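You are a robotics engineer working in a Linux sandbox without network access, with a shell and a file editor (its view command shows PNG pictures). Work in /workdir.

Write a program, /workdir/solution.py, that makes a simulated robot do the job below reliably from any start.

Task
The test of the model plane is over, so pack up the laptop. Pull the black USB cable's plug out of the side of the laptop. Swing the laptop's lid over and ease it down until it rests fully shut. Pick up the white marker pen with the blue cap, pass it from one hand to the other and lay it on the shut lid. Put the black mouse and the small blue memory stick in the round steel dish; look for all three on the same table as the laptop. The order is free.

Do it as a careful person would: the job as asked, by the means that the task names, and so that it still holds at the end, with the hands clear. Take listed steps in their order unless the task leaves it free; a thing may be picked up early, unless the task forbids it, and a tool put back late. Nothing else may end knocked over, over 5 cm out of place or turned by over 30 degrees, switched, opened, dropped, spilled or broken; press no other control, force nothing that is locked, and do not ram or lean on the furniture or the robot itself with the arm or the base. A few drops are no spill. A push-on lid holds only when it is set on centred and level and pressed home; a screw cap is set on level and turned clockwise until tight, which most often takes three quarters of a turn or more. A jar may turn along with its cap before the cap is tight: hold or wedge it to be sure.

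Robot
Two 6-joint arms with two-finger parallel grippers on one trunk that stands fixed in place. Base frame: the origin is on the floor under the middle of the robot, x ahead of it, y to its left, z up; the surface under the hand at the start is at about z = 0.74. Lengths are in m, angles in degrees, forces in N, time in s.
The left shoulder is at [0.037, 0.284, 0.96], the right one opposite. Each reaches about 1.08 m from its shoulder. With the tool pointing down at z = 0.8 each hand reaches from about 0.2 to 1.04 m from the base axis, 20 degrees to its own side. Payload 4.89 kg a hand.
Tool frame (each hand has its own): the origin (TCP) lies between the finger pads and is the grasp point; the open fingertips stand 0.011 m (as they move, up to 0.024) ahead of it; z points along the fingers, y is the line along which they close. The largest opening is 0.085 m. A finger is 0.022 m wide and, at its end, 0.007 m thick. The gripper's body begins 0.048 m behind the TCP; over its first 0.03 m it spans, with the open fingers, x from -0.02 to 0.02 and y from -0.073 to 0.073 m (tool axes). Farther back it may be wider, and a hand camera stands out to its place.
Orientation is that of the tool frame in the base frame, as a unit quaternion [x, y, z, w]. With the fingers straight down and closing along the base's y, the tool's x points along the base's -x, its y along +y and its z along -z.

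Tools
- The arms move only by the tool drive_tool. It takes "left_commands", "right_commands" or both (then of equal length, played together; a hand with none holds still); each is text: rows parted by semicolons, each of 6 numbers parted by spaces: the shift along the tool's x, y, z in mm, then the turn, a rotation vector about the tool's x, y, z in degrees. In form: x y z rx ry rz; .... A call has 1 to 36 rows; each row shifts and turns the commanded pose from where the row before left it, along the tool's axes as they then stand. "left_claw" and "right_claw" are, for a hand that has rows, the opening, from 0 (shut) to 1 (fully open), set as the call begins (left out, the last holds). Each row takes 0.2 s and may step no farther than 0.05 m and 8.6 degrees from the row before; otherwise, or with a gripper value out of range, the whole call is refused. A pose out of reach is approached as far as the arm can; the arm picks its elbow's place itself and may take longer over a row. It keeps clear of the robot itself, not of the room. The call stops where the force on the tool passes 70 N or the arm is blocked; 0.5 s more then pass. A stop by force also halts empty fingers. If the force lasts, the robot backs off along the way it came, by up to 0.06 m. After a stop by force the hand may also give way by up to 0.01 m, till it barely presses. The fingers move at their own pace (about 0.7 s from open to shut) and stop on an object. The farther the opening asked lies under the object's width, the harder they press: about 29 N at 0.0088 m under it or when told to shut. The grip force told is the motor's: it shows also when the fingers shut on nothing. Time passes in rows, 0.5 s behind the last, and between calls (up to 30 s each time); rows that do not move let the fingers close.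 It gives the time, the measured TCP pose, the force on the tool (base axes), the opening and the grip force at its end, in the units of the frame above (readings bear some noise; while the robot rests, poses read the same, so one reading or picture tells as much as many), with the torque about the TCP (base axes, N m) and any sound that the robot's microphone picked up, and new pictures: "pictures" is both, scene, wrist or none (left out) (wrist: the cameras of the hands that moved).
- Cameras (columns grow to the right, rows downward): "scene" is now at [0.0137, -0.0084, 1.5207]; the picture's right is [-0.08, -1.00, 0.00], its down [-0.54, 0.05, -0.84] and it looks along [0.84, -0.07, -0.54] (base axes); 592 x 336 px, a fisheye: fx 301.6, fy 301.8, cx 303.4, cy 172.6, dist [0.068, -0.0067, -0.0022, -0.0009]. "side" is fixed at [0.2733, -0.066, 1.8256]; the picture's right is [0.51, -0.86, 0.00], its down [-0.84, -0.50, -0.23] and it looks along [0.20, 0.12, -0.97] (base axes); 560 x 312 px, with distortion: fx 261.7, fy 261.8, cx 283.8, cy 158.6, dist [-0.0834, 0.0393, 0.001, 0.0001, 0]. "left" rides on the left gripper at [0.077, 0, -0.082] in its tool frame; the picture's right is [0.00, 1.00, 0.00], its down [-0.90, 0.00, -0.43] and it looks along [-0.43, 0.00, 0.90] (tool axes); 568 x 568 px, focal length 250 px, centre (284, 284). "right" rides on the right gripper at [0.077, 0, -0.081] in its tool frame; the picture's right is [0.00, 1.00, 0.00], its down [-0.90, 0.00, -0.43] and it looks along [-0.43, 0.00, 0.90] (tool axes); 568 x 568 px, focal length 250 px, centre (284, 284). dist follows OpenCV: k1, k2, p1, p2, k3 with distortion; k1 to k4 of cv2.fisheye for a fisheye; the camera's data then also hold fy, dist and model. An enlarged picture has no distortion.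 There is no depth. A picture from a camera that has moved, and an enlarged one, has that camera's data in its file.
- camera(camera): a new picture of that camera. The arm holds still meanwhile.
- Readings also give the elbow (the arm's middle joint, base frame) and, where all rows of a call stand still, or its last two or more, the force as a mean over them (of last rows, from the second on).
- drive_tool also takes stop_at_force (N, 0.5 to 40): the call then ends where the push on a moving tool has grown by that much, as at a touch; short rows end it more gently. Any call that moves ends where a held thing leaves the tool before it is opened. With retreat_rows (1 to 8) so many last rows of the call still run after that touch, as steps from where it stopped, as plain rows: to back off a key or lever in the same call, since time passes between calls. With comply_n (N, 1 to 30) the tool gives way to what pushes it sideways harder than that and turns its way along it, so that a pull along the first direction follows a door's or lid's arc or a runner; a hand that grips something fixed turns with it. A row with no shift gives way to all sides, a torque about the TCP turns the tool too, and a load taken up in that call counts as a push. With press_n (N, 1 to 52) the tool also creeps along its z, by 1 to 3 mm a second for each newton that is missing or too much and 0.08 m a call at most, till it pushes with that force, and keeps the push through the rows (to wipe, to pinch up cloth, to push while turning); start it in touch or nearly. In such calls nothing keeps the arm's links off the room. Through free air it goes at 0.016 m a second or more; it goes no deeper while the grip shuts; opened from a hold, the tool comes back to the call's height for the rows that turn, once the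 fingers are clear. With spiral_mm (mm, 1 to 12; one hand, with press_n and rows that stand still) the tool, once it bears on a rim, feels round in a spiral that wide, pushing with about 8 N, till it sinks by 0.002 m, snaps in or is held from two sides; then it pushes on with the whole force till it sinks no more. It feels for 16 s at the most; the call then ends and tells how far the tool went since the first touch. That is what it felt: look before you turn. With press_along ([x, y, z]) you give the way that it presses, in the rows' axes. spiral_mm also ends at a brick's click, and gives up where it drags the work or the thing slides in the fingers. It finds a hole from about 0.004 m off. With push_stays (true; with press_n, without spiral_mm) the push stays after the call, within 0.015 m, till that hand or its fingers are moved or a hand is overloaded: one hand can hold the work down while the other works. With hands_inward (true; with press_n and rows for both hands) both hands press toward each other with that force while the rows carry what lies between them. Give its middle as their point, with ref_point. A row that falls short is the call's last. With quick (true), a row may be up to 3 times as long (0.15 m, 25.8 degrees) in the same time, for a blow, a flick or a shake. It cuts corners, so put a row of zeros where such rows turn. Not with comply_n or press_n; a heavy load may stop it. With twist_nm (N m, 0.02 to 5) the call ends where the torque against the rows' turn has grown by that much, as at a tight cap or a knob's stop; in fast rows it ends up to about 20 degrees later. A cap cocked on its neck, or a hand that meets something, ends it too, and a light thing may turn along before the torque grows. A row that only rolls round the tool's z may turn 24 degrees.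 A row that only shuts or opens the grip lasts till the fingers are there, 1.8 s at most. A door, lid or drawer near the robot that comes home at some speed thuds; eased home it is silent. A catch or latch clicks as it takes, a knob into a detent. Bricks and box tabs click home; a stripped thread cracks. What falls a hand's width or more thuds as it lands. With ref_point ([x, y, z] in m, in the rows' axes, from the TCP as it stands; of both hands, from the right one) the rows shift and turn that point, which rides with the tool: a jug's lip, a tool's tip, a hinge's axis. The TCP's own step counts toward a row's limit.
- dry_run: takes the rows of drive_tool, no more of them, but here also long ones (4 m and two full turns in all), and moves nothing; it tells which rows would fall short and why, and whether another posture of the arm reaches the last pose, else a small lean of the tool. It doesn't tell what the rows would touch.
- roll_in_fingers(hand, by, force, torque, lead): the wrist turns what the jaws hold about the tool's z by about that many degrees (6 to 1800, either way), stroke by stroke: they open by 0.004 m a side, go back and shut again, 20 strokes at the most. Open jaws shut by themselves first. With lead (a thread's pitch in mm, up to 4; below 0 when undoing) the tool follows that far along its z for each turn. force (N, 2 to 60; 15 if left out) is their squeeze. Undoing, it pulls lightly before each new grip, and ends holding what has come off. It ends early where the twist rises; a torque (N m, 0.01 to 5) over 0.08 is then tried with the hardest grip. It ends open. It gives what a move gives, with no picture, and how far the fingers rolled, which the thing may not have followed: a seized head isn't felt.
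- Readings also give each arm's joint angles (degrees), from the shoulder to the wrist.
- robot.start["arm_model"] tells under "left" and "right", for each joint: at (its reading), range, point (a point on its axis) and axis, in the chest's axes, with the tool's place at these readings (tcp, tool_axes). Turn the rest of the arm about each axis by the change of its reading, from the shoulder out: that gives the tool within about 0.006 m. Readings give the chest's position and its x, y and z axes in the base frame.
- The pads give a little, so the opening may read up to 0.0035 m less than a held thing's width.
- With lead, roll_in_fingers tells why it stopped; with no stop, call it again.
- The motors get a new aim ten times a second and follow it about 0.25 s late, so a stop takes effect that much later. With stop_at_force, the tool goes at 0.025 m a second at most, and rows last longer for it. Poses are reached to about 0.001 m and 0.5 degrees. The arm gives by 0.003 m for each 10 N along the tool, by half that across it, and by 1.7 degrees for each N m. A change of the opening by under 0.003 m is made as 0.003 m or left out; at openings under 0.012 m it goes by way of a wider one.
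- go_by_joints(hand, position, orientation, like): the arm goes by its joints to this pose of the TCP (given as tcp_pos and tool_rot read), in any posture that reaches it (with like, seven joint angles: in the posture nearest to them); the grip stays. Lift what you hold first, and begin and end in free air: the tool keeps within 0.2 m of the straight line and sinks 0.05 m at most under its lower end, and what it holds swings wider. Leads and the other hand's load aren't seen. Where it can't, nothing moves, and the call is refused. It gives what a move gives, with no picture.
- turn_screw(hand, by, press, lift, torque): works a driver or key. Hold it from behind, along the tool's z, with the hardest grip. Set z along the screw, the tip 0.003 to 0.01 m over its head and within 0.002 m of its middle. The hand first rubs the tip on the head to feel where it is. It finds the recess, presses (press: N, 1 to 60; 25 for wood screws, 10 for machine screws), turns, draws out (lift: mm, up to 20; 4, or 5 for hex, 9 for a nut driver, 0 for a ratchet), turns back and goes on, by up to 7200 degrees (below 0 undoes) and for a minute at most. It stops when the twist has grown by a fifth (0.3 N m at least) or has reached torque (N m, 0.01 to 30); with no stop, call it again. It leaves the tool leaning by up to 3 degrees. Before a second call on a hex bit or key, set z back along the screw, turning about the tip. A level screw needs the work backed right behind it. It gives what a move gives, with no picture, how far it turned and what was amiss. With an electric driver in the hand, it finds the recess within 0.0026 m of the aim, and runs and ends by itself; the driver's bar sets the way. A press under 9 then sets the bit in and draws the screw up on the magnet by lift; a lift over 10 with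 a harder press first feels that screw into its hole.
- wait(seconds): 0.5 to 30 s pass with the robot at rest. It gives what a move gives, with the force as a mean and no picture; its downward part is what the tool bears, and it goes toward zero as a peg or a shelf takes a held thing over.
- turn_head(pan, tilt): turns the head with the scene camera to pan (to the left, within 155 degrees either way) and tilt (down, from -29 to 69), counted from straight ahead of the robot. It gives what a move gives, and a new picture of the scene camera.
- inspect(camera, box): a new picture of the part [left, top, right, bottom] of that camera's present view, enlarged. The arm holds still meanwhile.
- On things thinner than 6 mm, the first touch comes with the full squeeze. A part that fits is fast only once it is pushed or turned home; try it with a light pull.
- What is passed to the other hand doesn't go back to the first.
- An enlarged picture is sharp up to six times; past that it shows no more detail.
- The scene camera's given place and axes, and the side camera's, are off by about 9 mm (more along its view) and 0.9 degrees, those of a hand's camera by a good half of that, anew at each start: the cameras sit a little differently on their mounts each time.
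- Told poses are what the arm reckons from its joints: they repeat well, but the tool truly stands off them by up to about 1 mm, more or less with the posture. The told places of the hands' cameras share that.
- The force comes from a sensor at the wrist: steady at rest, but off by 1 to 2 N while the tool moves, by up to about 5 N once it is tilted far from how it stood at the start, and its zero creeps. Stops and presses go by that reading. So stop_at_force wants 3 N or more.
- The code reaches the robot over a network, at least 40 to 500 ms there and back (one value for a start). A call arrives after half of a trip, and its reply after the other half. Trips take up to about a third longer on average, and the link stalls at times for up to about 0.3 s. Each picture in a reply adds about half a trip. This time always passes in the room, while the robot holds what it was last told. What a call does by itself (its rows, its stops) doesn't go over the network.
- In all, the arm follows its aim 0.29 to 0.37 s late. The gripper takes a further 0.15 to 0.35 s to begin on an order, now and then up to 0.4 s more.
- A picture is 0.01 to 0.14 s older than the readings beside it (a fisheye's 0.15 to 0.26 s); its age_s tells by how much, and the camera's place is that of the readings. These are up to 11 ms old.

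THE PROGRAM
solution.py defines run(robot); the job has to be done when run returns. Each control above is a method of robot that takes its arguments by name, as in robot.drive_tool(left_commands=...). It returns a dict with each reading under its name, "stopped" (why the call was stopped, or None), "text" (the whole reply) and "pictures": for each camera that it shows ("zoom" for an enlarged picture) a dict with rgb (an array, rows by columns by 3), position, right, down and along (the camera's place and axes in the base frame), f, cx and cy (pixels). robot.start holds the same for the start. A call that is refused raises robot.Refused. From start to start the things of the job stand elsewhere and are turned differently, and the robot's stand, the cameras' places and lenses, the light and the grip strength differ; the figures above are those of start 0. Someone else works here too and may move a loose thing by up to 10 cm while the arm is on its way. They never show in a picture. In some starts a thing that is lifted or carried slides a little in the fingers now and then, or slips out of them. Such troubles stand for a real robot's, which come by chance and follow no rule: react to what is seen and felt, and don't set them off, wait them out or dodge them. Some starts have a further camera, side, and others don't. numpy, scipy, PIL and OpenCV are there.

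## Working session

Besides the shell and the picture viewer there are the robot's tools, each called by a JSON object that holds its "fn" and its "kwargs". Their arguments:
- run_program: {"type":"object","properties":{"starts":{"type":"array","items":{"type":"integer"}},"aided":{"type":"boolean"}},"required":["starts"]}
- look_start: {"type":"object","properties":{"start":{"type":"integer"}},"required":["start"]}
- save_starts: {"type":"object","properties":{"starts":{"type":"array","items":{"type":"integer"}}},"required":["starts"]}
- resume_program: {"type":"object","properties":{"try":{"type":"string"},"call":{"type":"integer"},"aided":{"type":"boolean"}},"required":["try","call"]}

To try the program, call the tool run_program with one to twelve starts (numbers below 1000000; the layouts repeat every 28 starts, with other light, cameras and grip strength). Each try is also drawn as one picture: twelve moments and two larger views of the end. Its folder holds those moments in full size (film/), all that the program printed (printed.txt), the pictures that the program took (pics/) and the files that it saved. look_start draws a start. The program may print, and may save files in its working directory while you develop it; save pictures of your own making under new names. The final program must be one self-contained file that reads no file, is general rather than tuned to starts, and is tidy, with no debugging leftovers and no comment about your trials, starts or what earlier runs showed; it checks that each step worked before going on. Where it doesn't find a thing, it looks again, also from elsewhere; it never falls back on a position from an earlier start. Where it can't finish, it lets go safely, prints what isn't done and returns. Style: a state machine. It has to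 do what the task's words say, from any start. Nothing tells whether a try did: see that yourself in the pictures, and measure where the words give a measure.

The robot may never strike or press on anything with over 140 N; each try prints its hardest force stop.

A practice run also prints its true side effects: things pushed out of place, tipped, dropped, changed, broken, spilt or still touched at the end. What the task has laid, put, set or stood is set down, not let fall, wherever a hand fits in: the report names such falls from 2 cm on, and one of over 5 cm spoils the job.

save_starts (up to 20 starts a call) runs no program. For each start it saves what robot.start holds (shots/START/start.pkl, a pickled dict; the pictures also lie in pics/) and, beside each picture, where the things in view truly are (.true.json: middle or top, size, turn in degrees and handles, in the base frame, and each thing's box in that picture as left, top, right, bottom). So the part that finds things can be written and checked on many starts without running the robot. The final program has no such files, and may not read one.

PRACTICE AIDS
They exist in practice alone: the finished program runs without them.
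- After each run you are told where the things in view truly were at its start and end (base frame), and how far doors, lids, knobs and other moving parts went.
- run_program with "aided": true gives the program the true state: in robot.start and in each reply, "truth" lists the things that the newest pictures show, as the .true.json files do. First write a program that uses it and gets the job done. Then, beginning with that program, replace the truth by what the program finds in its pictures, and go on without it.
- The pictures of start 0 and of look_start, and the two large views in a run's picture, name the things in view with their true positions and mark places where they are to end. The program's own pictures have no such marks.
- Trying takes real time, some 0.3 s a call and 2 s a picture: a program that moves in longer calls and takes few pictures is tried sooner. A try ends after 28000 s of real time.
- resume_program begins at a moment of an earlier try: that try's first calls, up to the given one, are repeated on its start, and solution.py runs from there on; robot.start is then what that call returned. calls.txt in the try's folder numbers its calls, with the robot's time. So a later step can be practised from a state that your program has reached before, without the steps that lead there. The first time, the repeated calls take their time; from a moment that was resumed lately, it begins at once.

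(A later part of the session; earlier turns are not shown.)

View /workdir/dev/v/a.png

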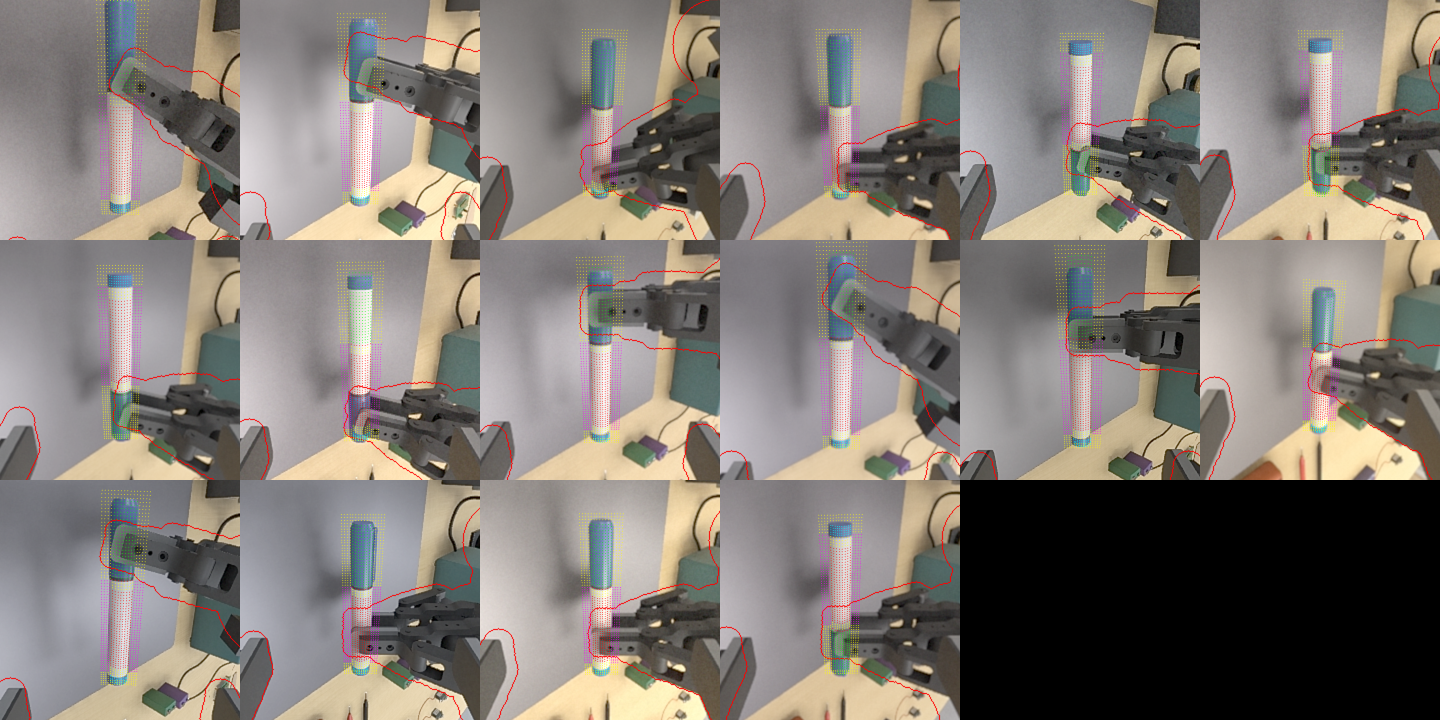

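```bash
cd /workdir/dev && wc -l p*.py && cat p4_job.py
```

```text
  149 p1_geometry.py
  389 p2_vision.py
  221 p3_hand.py
  453 p4_job.py
 1212 total
# ---------------------------------------------------------------- the job

class State(Enum):
    CHOOSE = auto()
    SHUT_LID = auto()
    SEARCH = auto()
    SURVEY = auto()
    SCOUT_DISH = auto()
    GRASP = auto()
    PULL = auto()
    LIFT = auto()
    STOW = auto()
    HAND_OVER = auto()
    LAY = auto()
    VERIFY = auto()
    RECOVER = auto()
    REVIEW = auto()
    DONE = auto()


LID = "lid"
CHORES = {LID: "shut the lid", STICK: "put the memory stick in the dish", MOUSE: "put the mouse in the dish",
          PLUG: "pull out the plug", MARKER: "pass the marker and lay it on the lid"}
ATTEMPTS = 7
LOOKOUTS = [(0, -0.3), (0.35, -0.15), (0, 0.3), (0.35, 0.25), (0, 0), (0.25, -0.5), (0.25, 0.55), (0, -0.6), (0, 0.6)]


class Job:
    """A state machine: each state is the method of its name, and gives the next state."""

    def __init__(self, robot):
        readings = dict(robot.start)
        self.refused = robot.Refused
        self.left, self.right = Hand(robot, "left", readings), Hand(robot, "right", readings)
        self.left.other, self.right.other = self.right, self.left
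        self.todo, self.given_up, self.attempts = list(CHORES), [], Counter()
        self.chore = self.hand = self.seen = None       # what is being done, by which hand, and where the thing lies
        self.laptop = self.dish = None
        self.surroundings, self.way_to_dish = [], []    # obstacles round the thing, and between lid and dish
        self.hands, self.last_seen = {}, {}             # for each thing: the hand that has it, and its last place
        self.false_leads, self.failed_grips, self.handled = defaultdict(list), defaultdict(list), set()
        self.stowed = {}                                # how things lie in the dish
        self.marker_passed = False
        self.reviews = self.failed_recoveries = 0

    def run(self):
        state = State.CHOOSE
        while state is not State.DONE:
            try:
                state = getattr(self, state.name.lower())()
            except (Setback, self.refused) as setback:
                print(f"{state.name}: {setback}")
                self.failed_recoveries += state is State.RECOVER
                state = State.RECOVER if self.failed_recoveries < 6 else State.DONE
        undone = [CHORES[chore] for chore in self.given_up + self.todo]
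        print("Not done: " + "; ".join(undone) + "." if undone else "The laptop is packed up.")

    # States that steer

    def choose(self):
        if not self.todo or LID in self.given_up:
            return State.REVIEW
        self.chore = self.todo[0]
        self.attempts[self.chore] += 1
        if self.attempts[self.chore] > ATTEMPTS:
            self.given_up.append(self.todo.pop(0))
            return State.CHOOSE
        return State.SHUT_LID if self.chore is LID else State.SEARCH

    def verify(self):
        if not self.is_done(self.chore):
            raise Setback(f"the pictures do not confirm the chore '{CHORES[self.chore]}'")
        self.todo.remove(self.chore)
        return State.CHOOSE

    def recover(self):
        """Draw empty fingers off, put back what is still held, and start the chore afresh."""
        for hand in sorted((self.left, self.right), key=lambda hand: hand.load is not None):
            hand.aim = hand.pose
            if hand.load:
                self.last_seen[hand.load.grip.thing] = hand.pose.pos
                hand.set_opening(0)
                if hand.holds(hand.load.grip.thing):
                    self.put_back(hand)
                hand.load = None
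            if hand.pose.pos[2] < FREE_HEIGHT - 0.03:
                hand.let_go(unit(UP - hand.pose.rot[:, 2]))
            hand.park()
        return State.CHOOSE

    def review(self):
        """Look over what has been done once more, take up what no longer holds, and draw the hands clear."""
        self.reviews += 1
        if self.reviews <= 3 and LID not in self.given_up:
            self.todo = [chore for chore in CHORES if chore not in self.given_up and not self.is_done(chore)]
            if self.todo:
                return State.CHOOSE
        self.left.park()
        self.right.park()
        return State.DONE

    # States that do the work

    def shut_lid(self):
        """Reach behind the lid with shut fingers, swing it over, and feel it come to rest."""
        self.laptop, lid_angle = self.find_laptop()
        hand = self.hand_at(self.laptop.pos)

        def fingers_on_lid(angle):
            tips = turn([0, 1, 0], angle) @ [0.02 - LID_LENGTH, 0, 0.005] + [0.011 * min(1, angle / 10), 0, 0]
            return self.laptop @ Pose(HINGE + tips + tip_lead(0) * UP, tool_axes())

        sweep = [fingers_on_lid(angle) for angle in (*range(lid_angle + 20, 12, -4), 12, 9, 7, 5, 4)]
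        hand.other.park()
        hand.move(hand.aim.at_height(max(hand.aim.pos[2], 1.08)), sweep[0].at_height(1.08), opening=0)
        hand.move(*sweep, tolerance=0.01)
        hand.feel(sweep[-1].shifted(-0.025 * UP), force=6)
        gap = hand.pose.pos[2] - tip_lead(0) - LID_TOP
        hand.move(hand.aim.shifted(0.05 * UP), step=0.02)
        if abs(gap) > 0.003:
            raise Setback(f"the fingers came to rest {1000 * gap:.0f} mm above a shut lid's height")
        return State.VERIFY

    def scout_dish(self):
        """Find the dish, and what stands between it and the laptop."""
        for picture, spot in self.look_around(self.last_seen.get(DISH)):
            dish = DISH.find([picture], spot, 0.28)
            if dish:
                middle = (dish.pos + self.laptop.pos) / 2
                self.way_to_dish = [HeightMap(self.hand.survey(middle), middle).obstacles(dish, DISH_GLARE)]
                self.dish, self.last_seen[DISH] = dish, dish.pos
                return State.GRASP
        raise Setback("the dish is nowhere to be seen")

    def search(self):
        """Look for the thing from one lookout after another, till a sighting is convincing."""
        thing, leads = self.chore, []

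        def promise(seen):
            return seen.score - 0.1 * sum(apart(seen.pos, pos) < 0.03 for pos in self.false_leads[thing])

        if thing in self.handled and thing is not MARKER and self.is_done(thing):
            return State.VERIFY
        if thing is PLUG:
            self.laptop = self.shut_laptop() or self.laptop
        for picture, spot in self.look_around(self.last_seen.get(thing)):
            leads += self.sightings(thing, [picture], spot, 0.28)
            if leads and max(map(promise, leads)) > thing.shape.least + 0.08:
                break
        if not leads:
            raise Setback(f"the {thing.name} is nowhere to be seen")
        self.seen = max(leads, key=promise)
        self.hand = self.hands.get(thing) or self.hand_at(self.seen.pos)
        return State.SURVEY

    def survey(self):
        """Measure where the thing lies and what stands round it."""
        thing, lead = self.chore, self.seen.pos
        pictures = self.hand.survey(lead)
        sightings = self.sightings(thing, pictures, lead, 0.12)
        if not sightings:
            self.false_leads[thing].append(lead)
            raise Setback(f"a closer look shows no {thing.name}")
        best = sightings[0]
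        support = self.support_at(best.pos)
        height = best.pos[2] if best.pos[2] > support + 0.006 else support
        self.seen = Sighting([*best.pos[:2], height], best.yaw, best.score)
        self.surroundings = [HeightMap(pictures, lead).obstacles(self.seen, thing.size)]
        self.hands[thing], self.last_seen[thing] = self.hand, best.pos
        return State.SCOUT_DISH if thing in (STICK, MOUSE) and not self.dish else State.GRASP

    def grasp(self):
        thing, hand, seen = self.chore, self.hand, self.seen
        flips = [Pose(rot=turn(UP, yaw)) for yaw in ((0,) if thing is PLUG else (0, 180))]
        ways = [(flip, grip.seen_from(flip)) for flip in flips for grip in thing.grips]
        flip, grip = min(ways, key=lambda way: self.grip_cost(seen @ way[0], way[1]))
        hand.travel(self.lead_in(seen @ flip, grip)[0].shifted(0.04 * UP), grip.opening)

        now = thing.shape.refine([hand.look()], np.append(seen.pos, seen.yaw))
        if now.score < 0.7 * seen.score or apart(now.pos, seen.pos) > 0.007 or abs(now.yaw - seen.yaw) > 8:
            raise Setback(f"the {thing.name} no longer lies where it was")
        lead_in = self.lead_in(now @ flip, grip)
        if hand.feel(*lead_in) < 0.005:
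            hand.set_opening(0)
            if hand.holds(thing):
                hand.load = Load(grip, lead_in[-1])
                self.handled.add(thing)
                return State.PULL if thing is PLUG else State.LIFT
        self.failed_grips[thing].append(grip)
        raise Setback(f"the fingers did not get hold of the {thing.name}")

    def pull(self):
        """One hand holds the laptop down while the other draws the plug straight out and lays it on the table."""
        hand, helper = self.hand, self.hand.other
        hand.load = None
        spot = self.laptop.at_height(LID_TOP) @ Pose([0.03, 0.06 * helper.side, tip_lead(0)], tool_axes(90 * hand.side))
        helper.travel(spot.shifted(0.015 * UP), 0)
        helper.feel(spot.shifted(-0.004 * UP))
        helper.drive([helper.aim] * 5, press_n=12, push_stays=True)
        hand.feel(hand.aim.shifted(-0.03 * self.seen.rot[:, 0]), force=40)
        helper.aim = helper.pose
        helper.park()
        hand.let_go()
        return State.VERIFY

    def lift(self):
        """Raise the thing a little, draw it out from under or beside anything, and bring it over the lid."""
        hand, grip = self.hand, self.hand.load.grip
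        raised, width = hand.aim.shifted(0.012 * UP), hand.opening

        def cost(shift):
            poses = [raised.shifted(share * shift) for share in (0.33, 0.67, 1)]
            return (max(crowding(self.surroundings, hand.parts(pose, width), 0.006) for pose in poses)
                    + crowding(self.surroundings, [hand.load_balls(poses[-1])], 0.005) + 0.03 * np.linalg.norm(shift))

        shifts = [length * heading(yaw) for length in (0, 0.01, 0.02, 0.035, 0.05) for yaw in range(0, 360, 30)]
        hand.move(raised, raised.shifted(min(shifts, key=cost)), step=0.008)
        if hand.opening < width - 0.002:
            raise Setback(f"the {grip.thing.name} is sliding out of the fingers")
        over_lid = self.laptop.apply([0, 0 if grip.thing is MARKER else 0.07 * hand.side, 0])
        middle = (hand.aim @ grip.pose().inverse()).pos
        self.carry(hand, hand.aim.shifted(over_lid - middle), LID_TOP, self.surroundings)
        if grip.thing is not MARKER:
            return State.STOW
        return State.LAY if self.marker_passed else State.HAND_OVER

    def stow(self):
        """Carry the thing over the dish, see that the dish is still there, and set the thing down in it."""
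        hand = self.hand
        for _ in range(4):
            self.carry(hand, self.place_in_dish(hand), DISH_RIM, self.way_to_dish)
            dish = DISH.find([hand.look()], self.dish.pos, 0.14)
            if not dish:
                higher = hand.within_reach(hand.aim.shifted(0.06 * UP))
                hand.move(higher, higher.shifted(0.17 * heading(self.yaw_at_dish(hand))), step=0.025)
                dish = DISH.find([hand.look()], self.dish.pos, 0.25)
            if not dish:
                break
            shift, self.dish, self.last_seen[DISH] = apart(dish.pos, self.dish.pos), dish, dish.pos
            if shift < 0.008:
                goal = self.place_in_dish(hand)
                if apart(hand.pose.pos, goal.pos) > 0.01:
                    self.carry(hand, goal, DISH_RIM, self.way_to_dish)
                self.set_down(hand, goal)
                return State.VERIFY
        self.dish = None
        raise Setback("the dish is not where it was")

    def hand_over(self):
        """Low over the lid, one hand holds the marker out aslant; the other looks at it and takes the free end."""
        giver, taker = self.hand, self.hand.other
        held, radius = giver.load.grip, MARKER.size[1] / 2
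        grips = [Grip(MARKER, along, pitch, 0, 0.04, abs(along) + 0.001 * abs(pitch))
                 for along in np.arange(-0.055, 0.056, 0.005) for pitch in (0, -15, 15)]

        def facing(hand, roll=0):
            """The marker's frame, rolled about its axis so that its top faces this hand."""
            axis = Pose([*self.laptop.pos[:2], LID_TOP + 0.045], turn([1, 0, 0], -45 * hand.side - roll))
            return axis @ Pose(-radius * UP)

        def best_grip(frame):
            giver_body = [Body(np.vstack(giver.parts(giver.pose, giver.opening)))]
            return min(grips, key=lambda grip: grip.dislike + 20 * crowding(
                giver_body, taker.parts(frame @ grip.pose(), grip.opening), 0.018))

        giver.move(facing(giver, held.roll) @ held.pose(), step=0.02)
        frame = facing(taker)
        back = frame.rot[:, 2]
        taker.travel((frame @ best_grip(frame).pose()).shifted(0.08 * back), FULL_OPENING)
        yaws = [*range(-40, 41, 5), *range(140, 221, 5)]
        seen = MARKER.shape.find([taker.look()], (0, 0), 0.08, (0,), yaws, frame, leniency=0.1)
        if seen:
            frame = frame @ Pose(seen.pos, turn(UP, (seen.yaw + 90) % 180 - 90))
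        grip = best_grip(frame)
        goal = frame @ grip.pose()
        taker.move(goal.shifted(0.08 * back), goal.shifted(0.03 * back), opening=grip.opening)
        if taker.feel(goal) > 0.005:
            raise Setback("the other hand was held up on its way to the marker")
        taker.set_opening(0)
        if not (taker.holds(MARKER) and giver.holds(MARKER)):
            raise Setback("the hands did not both get hold of the marker")
        taker.load = Load(grip, self.place_on_lid(grip))
        self.hand = self.hands[MARKER] = taker
        self.marker_passed = True
        giver.let_go(-giver.pose.rot[:, 2])
        giver.park()
        return State.LAY

    def lay(self):
        hand = self.hand
        goal = self.place_on_lid(hand.load.grip)
        hand.move(goal.shifted(0.025 * UP), step=0.02)
        self.set_down(hand, goal)
        return State.VERIFY

    # Looking

    def hand_at(self, point):
        return self.left if point[1] > 0 else self.right

    def look_around(self, first):
        """Pictures of the table, each with the spot that it is of, beginning with a likely one."""
        spots = [self.laptop.pos + [x, y, 0] for x, y in LOOKOUTS]
        for spot in spots if first is None else [first] + spots:
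            yield self.hand_at(spot).look_at(spot), spot

    def find_laptop(self):
        """The laptop and its lid's angle, seen from high above."""
        for spot in ((0.5, 0.1), (0.5, -0.15), (0.5, 0.35), (0.7, 0.1)):
            hand = self.hand_at(spot)
            hand.other.move(hand.other.aim.at_height(max(hand.other.aim.pos[2], 1.08)), tolerance=0.03)
            picture = hand.look_at(spot, (-0.12, 0, 0.52))
            for angle, shape in {**OPEN_LAPTOPS, 0: SHUT_LAPTOP}.items():
                laptop = shape.find([picture], spot, 0.25)
                if laptop:
                    return laptop, angle
        if self.laptop:
            return self.laptop, 110
        raise Setback("the laptop is nowhere to be seen")

    def shut_laptop(self):
        return SHUT_LAPTOP.find([self.hand_at(self.laptop.pos).look_at(self.laptop.pos)], self.laptop.pos, 0.15)

    def on_lid(self, point):
        return (np.abs(self.laptop.inverse().apply(point)[:2]) < LAPTOP_HALF).all()

    def in_dish(self, point):
        return self.dish is not None and apart(point, self.dish.pos) < DISH_ROOM

    def support_at(self, point):
        return LID_TOP if self.on_lid(point) else DISH_FLOOR if self.in_dish(point) else TABLE

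    def in_socket(self, plug):
        """Whether this plug points into a side of the laptop and is not yet clear of it."""
        local = self.laptop.inverse() @ plug
        gap = abs(local.pos[1]) - LAPTOP_HALF[1] - PLUG_LENGTH / 2
        pointing_in = -np.sign(local.pos[1]) * local.rot[1, 0] > 0.95
        return pointing_in and abs(local.pos[0]) < LAPTOP_HALF[0] and -0.012 < gap < 0.016

    def sightings(self, thing, pictures, around, reach):
        """Where the thing may be, the likeliest place first."""
        if thing is PLUG:
            depth, width = LAPTOP_HALF
            sides = [(self.laptop.apply([0, side * (width + 0.01), 0]), self.laptop.yaw - 90 * side)
                     for side in (1, -1)]
            return [seen for middle, yaw in sides if apart(middle, around) < reach + depth
                    for seen in PLUG.shape.find_all(pictures, middle, depth, yaws=[yaw]) if self.in_socket(seen)]
        found = thing.shape.find_all(pictures, around, reach, (TABLE, LID_TOP))
        if thing is STICK:
            caps = [pen.apply([0.043, 0, 0]) for pen in MARKER.shape.find_all(pictures, around, reach + 0.03)]
            found = [seen for seen in found if all(apart(seen.pos, cap) > 0.025 for cap in caps)]
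        return found

    def is_done(self, chore):
        """Whether the pictures show the chore's outcome; a second view is taken before the answer is no."""
        if chore is LID:
            laptop = self.shut_laptop()
            self.laptop = laptop or self.laptop
            return laptop is not None
        check = {PLUG: self.plug_is_out, MARKER: self.marker_is_on_lid}.get(chore, self.is_in_dish)
        hand = self.hands[chore]
        return any(check(chore, hand, np.array([-0.06, aside * hand.side, 0.31])) for aside in (0.0, 0.1))

    def plug_is_out(self, plug, hand, offset):
        picture = hand.look_at(self.last_seen[plug], offset)
        self.laptop = SHUT_LAPTOP.find([picture], self.laptop.pos, 0.12) or self.laptop
        return not self.sightings(plug, [picture], self.last_seen[plug], 0.05)

    def marker_is_on_lid(self, marker, hand, offset):
        seen = marker.shape.find([hand.look_at(self.laptop.pos, offset)], self.laptop.pos, 0.2, (LID_TOP,))
        return self.marker_passed and seen and all(self.on_lid(seen.apply([end, 0, 0])) for end in (-0.06, 0.06))

    def is_in_dish(self, thing, hand, offset):
        picture = hand.look_at(self.last_seen[DISH], offset, self.yaw_at_dish(hand))
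        self.dish = DISH.find([picture], self.last_seen[DISH], 0.2) or self.dish
        seen = self.dish and thing.shape.find([picture], self.dish.pos, DISH_ROOM, (DISH_FLOOR,), leniency=0.15)
        if seen and self.in_dish(seen.pos):
            self.stowed[thing] = self.dish.inverse() @ seen
            return True
        return False

    # Planning and handling

    def lead_in(self, frame, grip):
        """The last two poses on the way to a grip."""
        goal = frame @ grip.pose()
        return goal.shifted(-0.02 * frame.rot @ grip.approach()), goal

    def grip_cost(self, frame, grip):
        hand, poses = self.hand, self.lead_in(frame, grip)
        goals = self.places_in_dish(hand, grip) if grip.thing in (STICK, MOUSE) else [self.place_on_lid(grip)]
        cost = grip.dislike + 100 * hand.overreach(poses[-1]) + 30 * min(map(hand.overreach, goals))
        cost += 0.0003 * abs(hand.posture(poses[-1]).twist - hand.posture(goals[0]).twist)
        cost += 0.1 * sum((grip.along == failed.along) + (grip.pitch == failed.pitch)
                          for failed in self.failed_grips[grip.thing])
        return cost + 100 * max(crowding(self.surroundings, hand.parts(pose, grip.opening), 0.006) for pose in poses)

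    def yaw_at_dish(self, hand):
        """The yaw, with the camera on the far side, at which the arm reaches farthest toward the dish."""
        return bearing(hand.shoulder - self.last_seen[DISH]) - 16 * hand.side

    def places_in_dish(self, hand, grip):
        """Tool poses that lay the thing to one side of the dish's middle, the easiest to reach first."""
        inward = self.yaw_at_dish(hand)
        aside = DISH_ROOM - grip.thing.size[1] / 2 - 0.016
        floors = [Pose([*self.dish.pos[:2], DISH_FLOOR], turn(UP, inward + change)) for change in (0, 20, -20, 40, -40)]
        return [floor @ Pose([0.005, side * aside, 0]) @ grip.pose() for floor in floors for side in (1, -1)]

    def place_in_dish(self, hand):
        grip = hand.load.grip
        others = [Body(placed(thing.balls, self.dish @ pose))
                  for thing, pose in self.stowed.items() if thing is not grip.thing]

        def cost(goal):
            load_and_pads = [hand.load_balls(goal), hand.parts(goal, hand.opening)[0]]
            return round(10 * hand.overreach(goal) + crowding(others, load_and_pads, 0), 2)

        return min(self.places_in_dish(hand, grip), key=cost)

    def place_on_lid(self, grip):
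        return self.laptop.at_height(LID_TOP) @ grip._replace(roll=0).pose()

    def carry(self, hand, goal, floor, obstacles):
        """Take the load to above the goal, 2 cm over the floor or as much higher as the obstacles ask."""
        for height in np.arange(floor + 0.02 + hand.load.grip.pose().pos[2], FREE_HEIGHT, 0.005):
            start, end = hand.aim.at_height(height), hand.within_reach(goal.at_height(height))
            if not any(crowding(obstacles, hand.parts(pose, hand.opening) + [hand.load_balls(pose)], 0.012)
                       for pose in hand.way(start, end, 0.01)[2:]):
                break
        hand.move(start, end, step=0.025)

    def set_down(self, hand, goal):
        """Lower the load till it is felt to rest, and let go of it."""
        hand.feel(goal.shifted(0.025 * UP), goal.shifted(-0.005 * UP))
        if hand.pose.pos[2] - goal.pos[2] > 0.02:
            raise Setback("the thing met something on its way down")
        self.last_seen[hand.load.grip.thing] = goal.pos
        hand.let_go()

    def put_back(self, hand):
        """Set the load down where it came from or, if that way is barred, where the hand is."""
        try:
            if apart(hand.pose.pos, hand.load.origin.pos) > 0.01:
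                self.carry(hand, hand.load.origin, DISH_RIM, self.surroundings + self.way_to_dish)
        finally:
            self.last_seen[hand.load.grip.thing] = hand.pose.pos
            if hand.holds(hand.load.grip.thing):
                hand.feel(hand.aim.at_height(TABLE))
            hand.let_go()


def run(robot):
    Job(robot).run()
```

```bash
cd /workdir/dev && cat p1_geometry.py p3_hand.py
```

```text
"""Pack up the laptop: shut the lid, stow stick and mouse in the dish, unplug, pass the marker onto the lid.

Everything is found with the hand cameras. Before a pick, the hand takes a ring of pictures; these calibrate
its camera and give a height map of the surroundings, against which the grasp and the way out are planned.
Lengths are in metres and angles in degrees, in the robot's base frame unless said otherwise.
"""

import itertools
from collections import Counter, defaultdict, namedtuple
from enum import Enum, auto
from functools import lru_cache

import cv2
import numpy as np
from scipy import ndimage
from scipy.optimize import least_squares
from scipy.spatial import KDTree
from scipy.spatial.distance import cdist
from scipy.spatial.transform import Rotation

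TABLE = 0.74
LID_TOP = TABLE + 0.0225
DISH_FLOOR = TABLE + 0.014
DISH_RIM = TABLE + 0.042
DISH_ROOM = 0.061                       # radius of the dish's floor
DISH_GLARE = (0.15, 0.15, 0.2)          # the space in which reflections in the steel pass for edges
LAPTOP_HALF = (0.11, 0.16)              # front to back, side to side
HINGE = np.array([0.107, 0.0, 0.018])   # from the table under the laptop's middle, in its axes
LID_LENGTH = 0.215
PLUG_LENGTH = 0.02                      # of the body by which it is held
WOOD_TINT = np.array([0.0, -0.15, -0.48])   # logarithms of the table's red, green and blue, relative to its red

FULL_OPENING = 0.085
CAMERA = np.array([0.077, 0.0, -0.082])
FREE_HEIGHT = TABLE + 0.22              # above this, a hand clears all but the open lid
STEEP_ROLL = 10                         # rolled farther, the upper finger barely gets round a thin thing
UP = np.array([0.0, 0.0, 1.0])
POINTING_DOWN = np.diag([-1.0, 1.0, -1.0])


class Setback(Exception):
    """A step did not work out; its chore is taken up afresh."""


# ---------------------------------------------------------------- geometry

class Pose:
    """A place and an orientation."""

    def __init__(self, pos=(0, 0, 0), rot=np.eye(3)):
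        self.pos, self.rot = np.asarray(pos, float), np.asarray(rot, float)

    def __matmul__(self, other):
        return Pose(self.apply(other.pos), self.rot @ other.rot)

    def apply(self, points):
        return np.asarray(points) @ self.rot.T + self.pos

    def inverse(self):
        return Pose(-self.pos @ self.rot, self.rot.T)

    def shifted(self, shift):
        return Pose(self.pos + shift, self.rot)

    def at_height(self, z):
        return Pose([self.pos[0], self.pos[1], z], self.rot)

    def rotation_vector(self):
        return Rotation.from_matrix(self.rot).as_rotvec()


BASE = Pose()


def unit(vector):
    return vector / max(np.linalg.norm(vector), 1e-9)


def rotation(vector):
    return Rotation.from_rotvec(vector).as_matrix()


def turn(axis, angle):
    return rotation(np.radians(angle) * np.asarray(axis, float))


def heading(yaw):
    return np.array([np.cos(np.radians(yaw)), np.sin(np.radians(yaw)), 0.0])


def bearing(vector):
    return np.degrees(np.arctan2(vector[1], vector[0]))


def apart(a, b):
    """Distance as seen from above."""
    return np.hypot(a[0] - b[0], a[1] - b[1])


def tool_axes(yaw=0.0, pitch=0.0, roll=0.0):
    """Fingers down; pitch points them along the heading, away from the camera, and roll to its left."""
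    return Rotation.from_euler("ZXY", [yaw, roll, -pitch], degrees=True).as_matrix() @ POINTING_DOWN


def swing(direction):
    """The rotation vector that takes straight down into this direction."""
    return unit(np.cross(-UP, direction)) * np.arccos(np.clip(-unit(direction)[2], -1, 1))


def ramp(value, low, high):
    return np.clip((value - low) / (high - low), 0, 1)


# ---------------------------------------------------------------- the gripper's shape

def tip_lead(opening):
    """How far the fingertips stand ahead of the TCP."""
    return np.sqrt(0.0575 ** 2 - (opening / 2 - 0.0057) ** 2) - 0.033


def bar(start, end, radius, half_breadth):
    """Balls (x, y, z, radius) that fill a link between two (y, z) points."""
    along = np.linspace(start, end, int(np.hypot(*np.subtract(end, start)) / radius) + 2)
    across = np.linspace(radius - half_breadth, half_breadth - radius, int(2 * half_breadth / radius) - 1)
    return [(x, y, z, radius) for x in across for y, z in along]


@lru_cache(maxsize=64)
def gripper_parts(opening):
    """Pads, linkage, body and camera, each as balls in the tool frame."""
    gap, tip, share = opening / 2, tip_lead(opening), opening / FULL_OPENING
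    knuckle = gap + 0.0255, tip - 0.051
    elbow = 0.055 + 0.011 * share - 0.004 * share ** 2, -0.0635 - 0.024 * share
    pad = np.array(bar((gap + 0.004, tip - 0.004), (gap + 0.004, tip - 0.036), 0.004, 0.011))
    links = np.array(bar((gap + 0.008, tip - 0.028), knuckle, 0.006, 0.0135)
                     + bar(knuckle, elbow, 0.006, 0.0135)
                     + bar(elbow, (0.031, -0.0835), 0.006, 0.0135)
                     + bar((gap + 0.0075, tip - 0.0445), (0.013, -0.0775), 0.006, 0.0195))
    body = [(0, y, -0.09, 0.028) for y in (-0.016, 0, 0.016)]
    body += [(0, 0, z, 0.04) for z in np.arange(-0.11, -0.2, -0.015)]
    camera = [(0.045, 0, -0.1, 0.02), (0.062, 0, -0.098, 0.02), (0.08, 0, -0.092, 0.024)]
    mirror = [1, -1, 1, 1]
    return [np.vstack([pad, pad * mirror]), np.vstack([links, links * mirror]), np.array(body), np.array(camera)]


def placed(balls, pose):
    return np.column_stack([pose.apply(balls[:, :3]), balls[:, 3]])


# ---------------------------------------------------------------- the things and the ways to hold them

class Thing:
    """Something to be picked up: its looks, its length, width and height, and the grips for it, the best first."""

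    def __init__(self, name, shape, size, play, alongs, pitches, rolls=(0,)):
        self.name, self.shape, self.size = name, shape, size
        self.grips = []
        for along, pitch, roll in itertools.product(alongs, pitches, rolls):
            opening = size[1] + 2 * play * (0.7 if abs(roll) > STEEP_ROLL else 1)
            dislike = 4 * abs(abs(along) - abs(alongs[0])) + 0.004 * abs(pitch - pitches[0]) + 0.01 * abs(roll)
            self.grips.append(Grip(self, along, pitch, roll, opening, dislike))
        radius = size[1] / 2
        self.balls = np.array([(x, 0, radius, radius) for x in np.linspace(-1, 1, 13) * (size[0] / 2 - radius)])


class Grip(namedtuple("Grip", "thing along pitch roll opening dislike")):
    """Fingers closing across a thing's width, at a place along it."""

    def seen_from(self, flip):
        """The grip at the same place on the thing, for a frame that is turned by a half turn or not at all."""
        return self._replace(along=self.along * flip.rot[0, 0])

    def approach(self):
        return tool_axes(0, 0, self.roll)[:, 2]

    def pose(self):
        """The tool in the thing's frame: just clear of the support or, if steeply rolled, with one finger on it."""
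        _, width, height = self.thing.size
        rot = tool_axes(0, self.pitch, self.roll)
        sag = 0.011 * abs(rot[2, 0]) + (width / 2 + 0.007) * abs(rot[2, 1])
        clearance = -0.0015 if abs(self.roll) > STEEP_ROLL else 0.0015
        depth = (clearance + sag - height / 2) / self.approach()[2]
        tips = self.approach() * depth + [self.along + 0.0125 * np.sin(np.radians(self.pitch)), 0, height / 2]
        return Pose(tips - rot[:, 2] * tip_lead(width), rot)


STICK = Thing("memory stick", stick_shape(), size=(0.058, 0.018, 0.009), play=0.007,
              alongs=(0, -0.008, 0.008), pitches=(-35, -20, 0), rolls=(0, -10, 10))
MOUSE = Thing("mouse", mouse_shape(), size=(0.094, 0.057, 0.035), play=0.009,
              alongs=(-0.007,), pitches=(-35, -20, 0))
PLUG = Thing("plug", plug_shape(), size=(PLUG_LENGTH, 0.016, 0.012), play=0.007,
             alongs=(-0.005, -0.007), pitches=(0,))
MARKER = Thing("marker", marker_shape(), size=(0.135, 0.018, 0.018), play=0.007,
               alongs=(0.025, -0.025, 0.012, -0.012, 0, 0.04, -0.04), pitches=(0, -15, 15, -30, 30),
               rolls=(0, -10, 10, -16, 16, -22, 22))

Load = namedtuple("Load", "grip origin")        # how a thing is held, and a tool pose at which it may be put back
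Posture = namedtuple("Posture", "stretch base_turn twist wrist")


# ---------------------------------------------------------------- an arm with its gripper and camera

class Hand:
    ROWS_PER_CALL, TURN_PER_ROW = 36, 7.5
    LEAST_STRETCH, MOST_STRETCH, MOST_TWIST = 0.22, 0.812, 170

    def __init__(self, robot, name, readings):
        self.robot, self.name, self.readings = robot, name, readings
        self.side = 1 if name == "left" else -1
        self.shoulder = np.array([0.06, 0.42 * self.side, 0.96])
        self.rest = Pose([0.45, 0.58 * self.side, 1.12], tool_axes())
        self.gains = white_balance(robot.start["pictures"][name]["rgb"])
        self.aim = self.pose
        self.other = self.mount = self.load = None

    @property
    def pose(self):
        rot = Rotation.from_quat(self.readings[self.name + "_tool_rot"]).as_matrix()
        return Pose(self.readings[self.name + "_tcp_pos"], rot)

    @property
    def opening(self):
        return self.readings[self.name + "_gripper_width"]

    def holds(self, thing):
        return 0.4 * thing.size[1] < self.opening < thing.size[1] + 0.006

    # Reach

    def posture(self, pose):
        """How the arm stands at this pose, from the layout of its six joints."""
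        wrist = pose.pos - 0.242 * pose.rot[:, 2]
        out = wrist - self.shoulder
        base_turn = bearing(out) + self.side * np.degrees(np.arcsin(0.134 / max(np.hypot(*out[:2]), 0.134)))
        across = heading(base_turn + 90)
        link = unit(np.cross(pose.rot[:, 2], across))
        joints = np.array([wrist, wrist - 0.1 * link, wrist - 0.1 * link + self.side * 0.134 * across])
        return Posture(np.linalg.norm(joints[2] - self.shoulder), base_turn, bearing(-link @ pose.rot),
                       np.column_stack([joints, np.full(3, 0.055)]))

    def overreach(self, pose):
        """By how much the pose is out of reach; 0 if it is not."""
        stretch, _, twist, _ = self.posture(pose)
        return max(stretch - self.MOST_STRETCH, self.LEAST_STRETCH - stretch, (abs(twist) - self.MOST_TWIST) / 200, 0)

    def within_reach(self, pose):
        inward = heading(bearing(self.shoulder - pose.pos))
        for _ in range(60):
            if self.posture(pose).stretch < self.MOST_STRETCH:
                break
            pose = pose.shifted(0.01 * inward)
        return pose

    def parts(self, pose, opening):
        return [placed(balls, pose) for balls in gripper_parts(round(opening, 3))] + [self.posture(pose).wrist]

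    def load_balls(self, pose):
        return placed(self.load.grip.thing.balls, pose @ self.load.grip.pose().inverse())

    # Moves

    def lean_and_yaw(self, pose):
        """An orientation as a swing after a yaw; the yaw is counted the way round that the last joint can go."""
        lean = swing(pose.rot[:, 2])
        yaw = bearing((rotation(-lean) @ pose.rot @ POINTING_DOWN)[:, 0])
        posture = self.posture(pose)
        return np.append(lean, yaw + 360 * round((posture.base_turn + posture.twist - yaw) / 360))

    def way(self, start, goal, step):
        """Poses from the start to the goal, none farther from the last than a row may go."""
        first, last = self.lean_and_yaw(start), self.lean_and_yaw(goal)
        angle = np.hypot(1.15 * (last[3] - first[3]), np.degrees(np.linalg.norm(last[:3] - first[:3])))
        count = int(np.ceil(max(1, np.linalg.norm(goal.pos - start.pos) / step, angle / self.TURN_PER_ROW)))
        between = zip(np.linspace(start.pos, goal.pos, count + 1), np.linspace(first, last, count + 1))
        return [Pose(pos, rotation(turns[:3]) @ tool_axes(turns[3])) for pos, turns in between][1:]

    def drive(self, goals, step=0.04, opening=None, **options):
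        """Play the rows that lead through the goals. Gives the reason if they were stopped."""
        poses = [self.aim]
        for goal in goals:
            poses += self.way(poses[-1], goal, step)
        shifts = [before.inverse() @ after for before, after in zip(poses, poses[1:])]
        rows = [" ".join(f"{value:.3f}" for value in (*1000 * shift.pos, *np.degrees(shift.rotation_vector())))
                for shift in shifts]
        if opening is not None:
            options[self.name + "_claw"] = min(opening / FULL_OPENING, 1.0)
        for first in range(0, len(rows), self.ROWS_PER_CALL):
            options[self.name + "_commands"] = ";".join(rows[first:first + self.ROWS_PER_CALL])
            self.readings.update(self.robot.drive_tool(**options))
            if self.readings["stopped"]:
                break
        miss = poses[-1].inverse() @ self.pose
        if self.readings["stopped"] or np.linalg.norm(miss.pos) > 0.004:
            self.aim = self.pose
        else:
            self.aim = poses[-1] @ Pose(0.2 * miss.pos, rotation(0.2 * miss.rotation_vector()))
        if self.load and not self.holds(self.load.grip.thing):
            raise Setback(f"the {self.load.grip.thing.name} slipped out of the {self.name} hand")
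        return self.readings["stopped"]

    def move(self, *goals, step=0.04, opening=None, tolerance=0.004):
        """Go through free air."""
        for _ in range(2):
            stopped = self.drive(goals, step, opening)
            if stopped:
                raise Setback(f"the {self.name} hand was stopped: {stopped}")
            if np.linalg.norm(self.pose.pos - goals[-1].pos) < tolerance:
                return
            goals = goals[-1:]
        raise Setback(f"the {self.name} hand fell short of its goal")

    def feel(self, *goals, force=4):
        """Go slowly, up to the first touch. Gives the distance that was left to go."""
        self.drive(goals, 0.003, stop_at_force=force)
        return np.linalg.norm(self.pose.pos - goals[-1].pos)

    def set_opening(self, opening):
        self.readings.update(self.robot.drive_tool(**{self.name + "_commands": "0 0 0 0 0 0",
                                                      self.name + "_claw": min(opening / FULL_OPENING, 1.0)}))

    def travel(self, goal, opening=None, tolerance=0.004):
        """Go to the goal by way of the free air above everything."""
        height = max(FREE_HEIGHT, goal.pos[2])
        if self.aim.pos[2] < FREE_HEIGHT - 0.03:
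            self.move(self.within_reach(self.aim.at_height(FREE_HEIGHT)), tolerance=0.03)
        self.move(self.within_reach(goal.at_height(height)), goal, opening=opening, tolerance=tolerance)

    def park(self):
        if np.linalg.norm(self.aim.pos - self.rest.pos) > 0.02:
            self.travel(self.rest, FULL_OPENING, 0.02)

    def let_go(self, away=UP):
        """Open the fingers a little and draw them off."""
        width = self.load.grip.thing.size[1] - 0.001 if self.load else 0
        self.load = None
        self.set_opening(max(self.opening, width) + 0.009)
        self.move(self.aim.shifted(0.05 * away), step=0.01, tolerance=0.02)

    # Looks

    def look(self):
        data = self.robot.camera(camera=self.name)["pictures"][self.name]
        in_the_way = self.parts(self.pose, self.opening)[:2] + self.other.parts(self.other.pose, self.other.opening)
        return Picture(data, self.gains, self.mount, np.vstack(in_the_way))

    def viewpoint(self, target, offset, yaw):
        """A pose in reach, with the camera near this offset from the target, that shows it above the fingers."""
        camera = np.array([target[0], target[1], TABLE]) + offset
        for _ in range(60):
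            ahead, left, up = unit([target[0], target[1], TABLE] - camera) @ turn(UP, yaw)
            rot = tool_axes(yaw, np.degrees(np.arcsin(ahead)) - 8, np.degrees(np.arctan2(left, -up)))
            pose = Pose(camera - rot @ CAMERA, rot)
            if self.posture(pose).stretch < self.MOST_STRETCH - 0.01:
                break
            camera = camera + 0.01 * heading(bearing(self.shoulder - camera))
        return pose.at_height(max(pose.pos[2], FREE_HEIGHT - 0.01))

    def look_at(self, target, offset=(-0.06, 0, 0.4), yaw=0):
        self.other.park()
        self.travel(self.viewpoint(target, offset, yaw), FULL_OPENING, 0.06)
        return self.look()

    def survey(self, target):
        """A ring of pictures round the target. The first such ring calibrates the camera."""
        pictures = [self.look_at(target, (*0.01 * np.array(spot), 0.33), yaw) for spot, yaw in (
            ((0, -11), 80), ((8, -8), 60), ((-8, -8), 40), ((-11, 0), 20), ((0, 0), 0), ((11, 0), -20),
            ((-8, 8), -40), ((8, 8), -60), ((0, 11), -80))]
        if self.mount is None:
            self.mount = calibrate(pictures)
        return pictures
```

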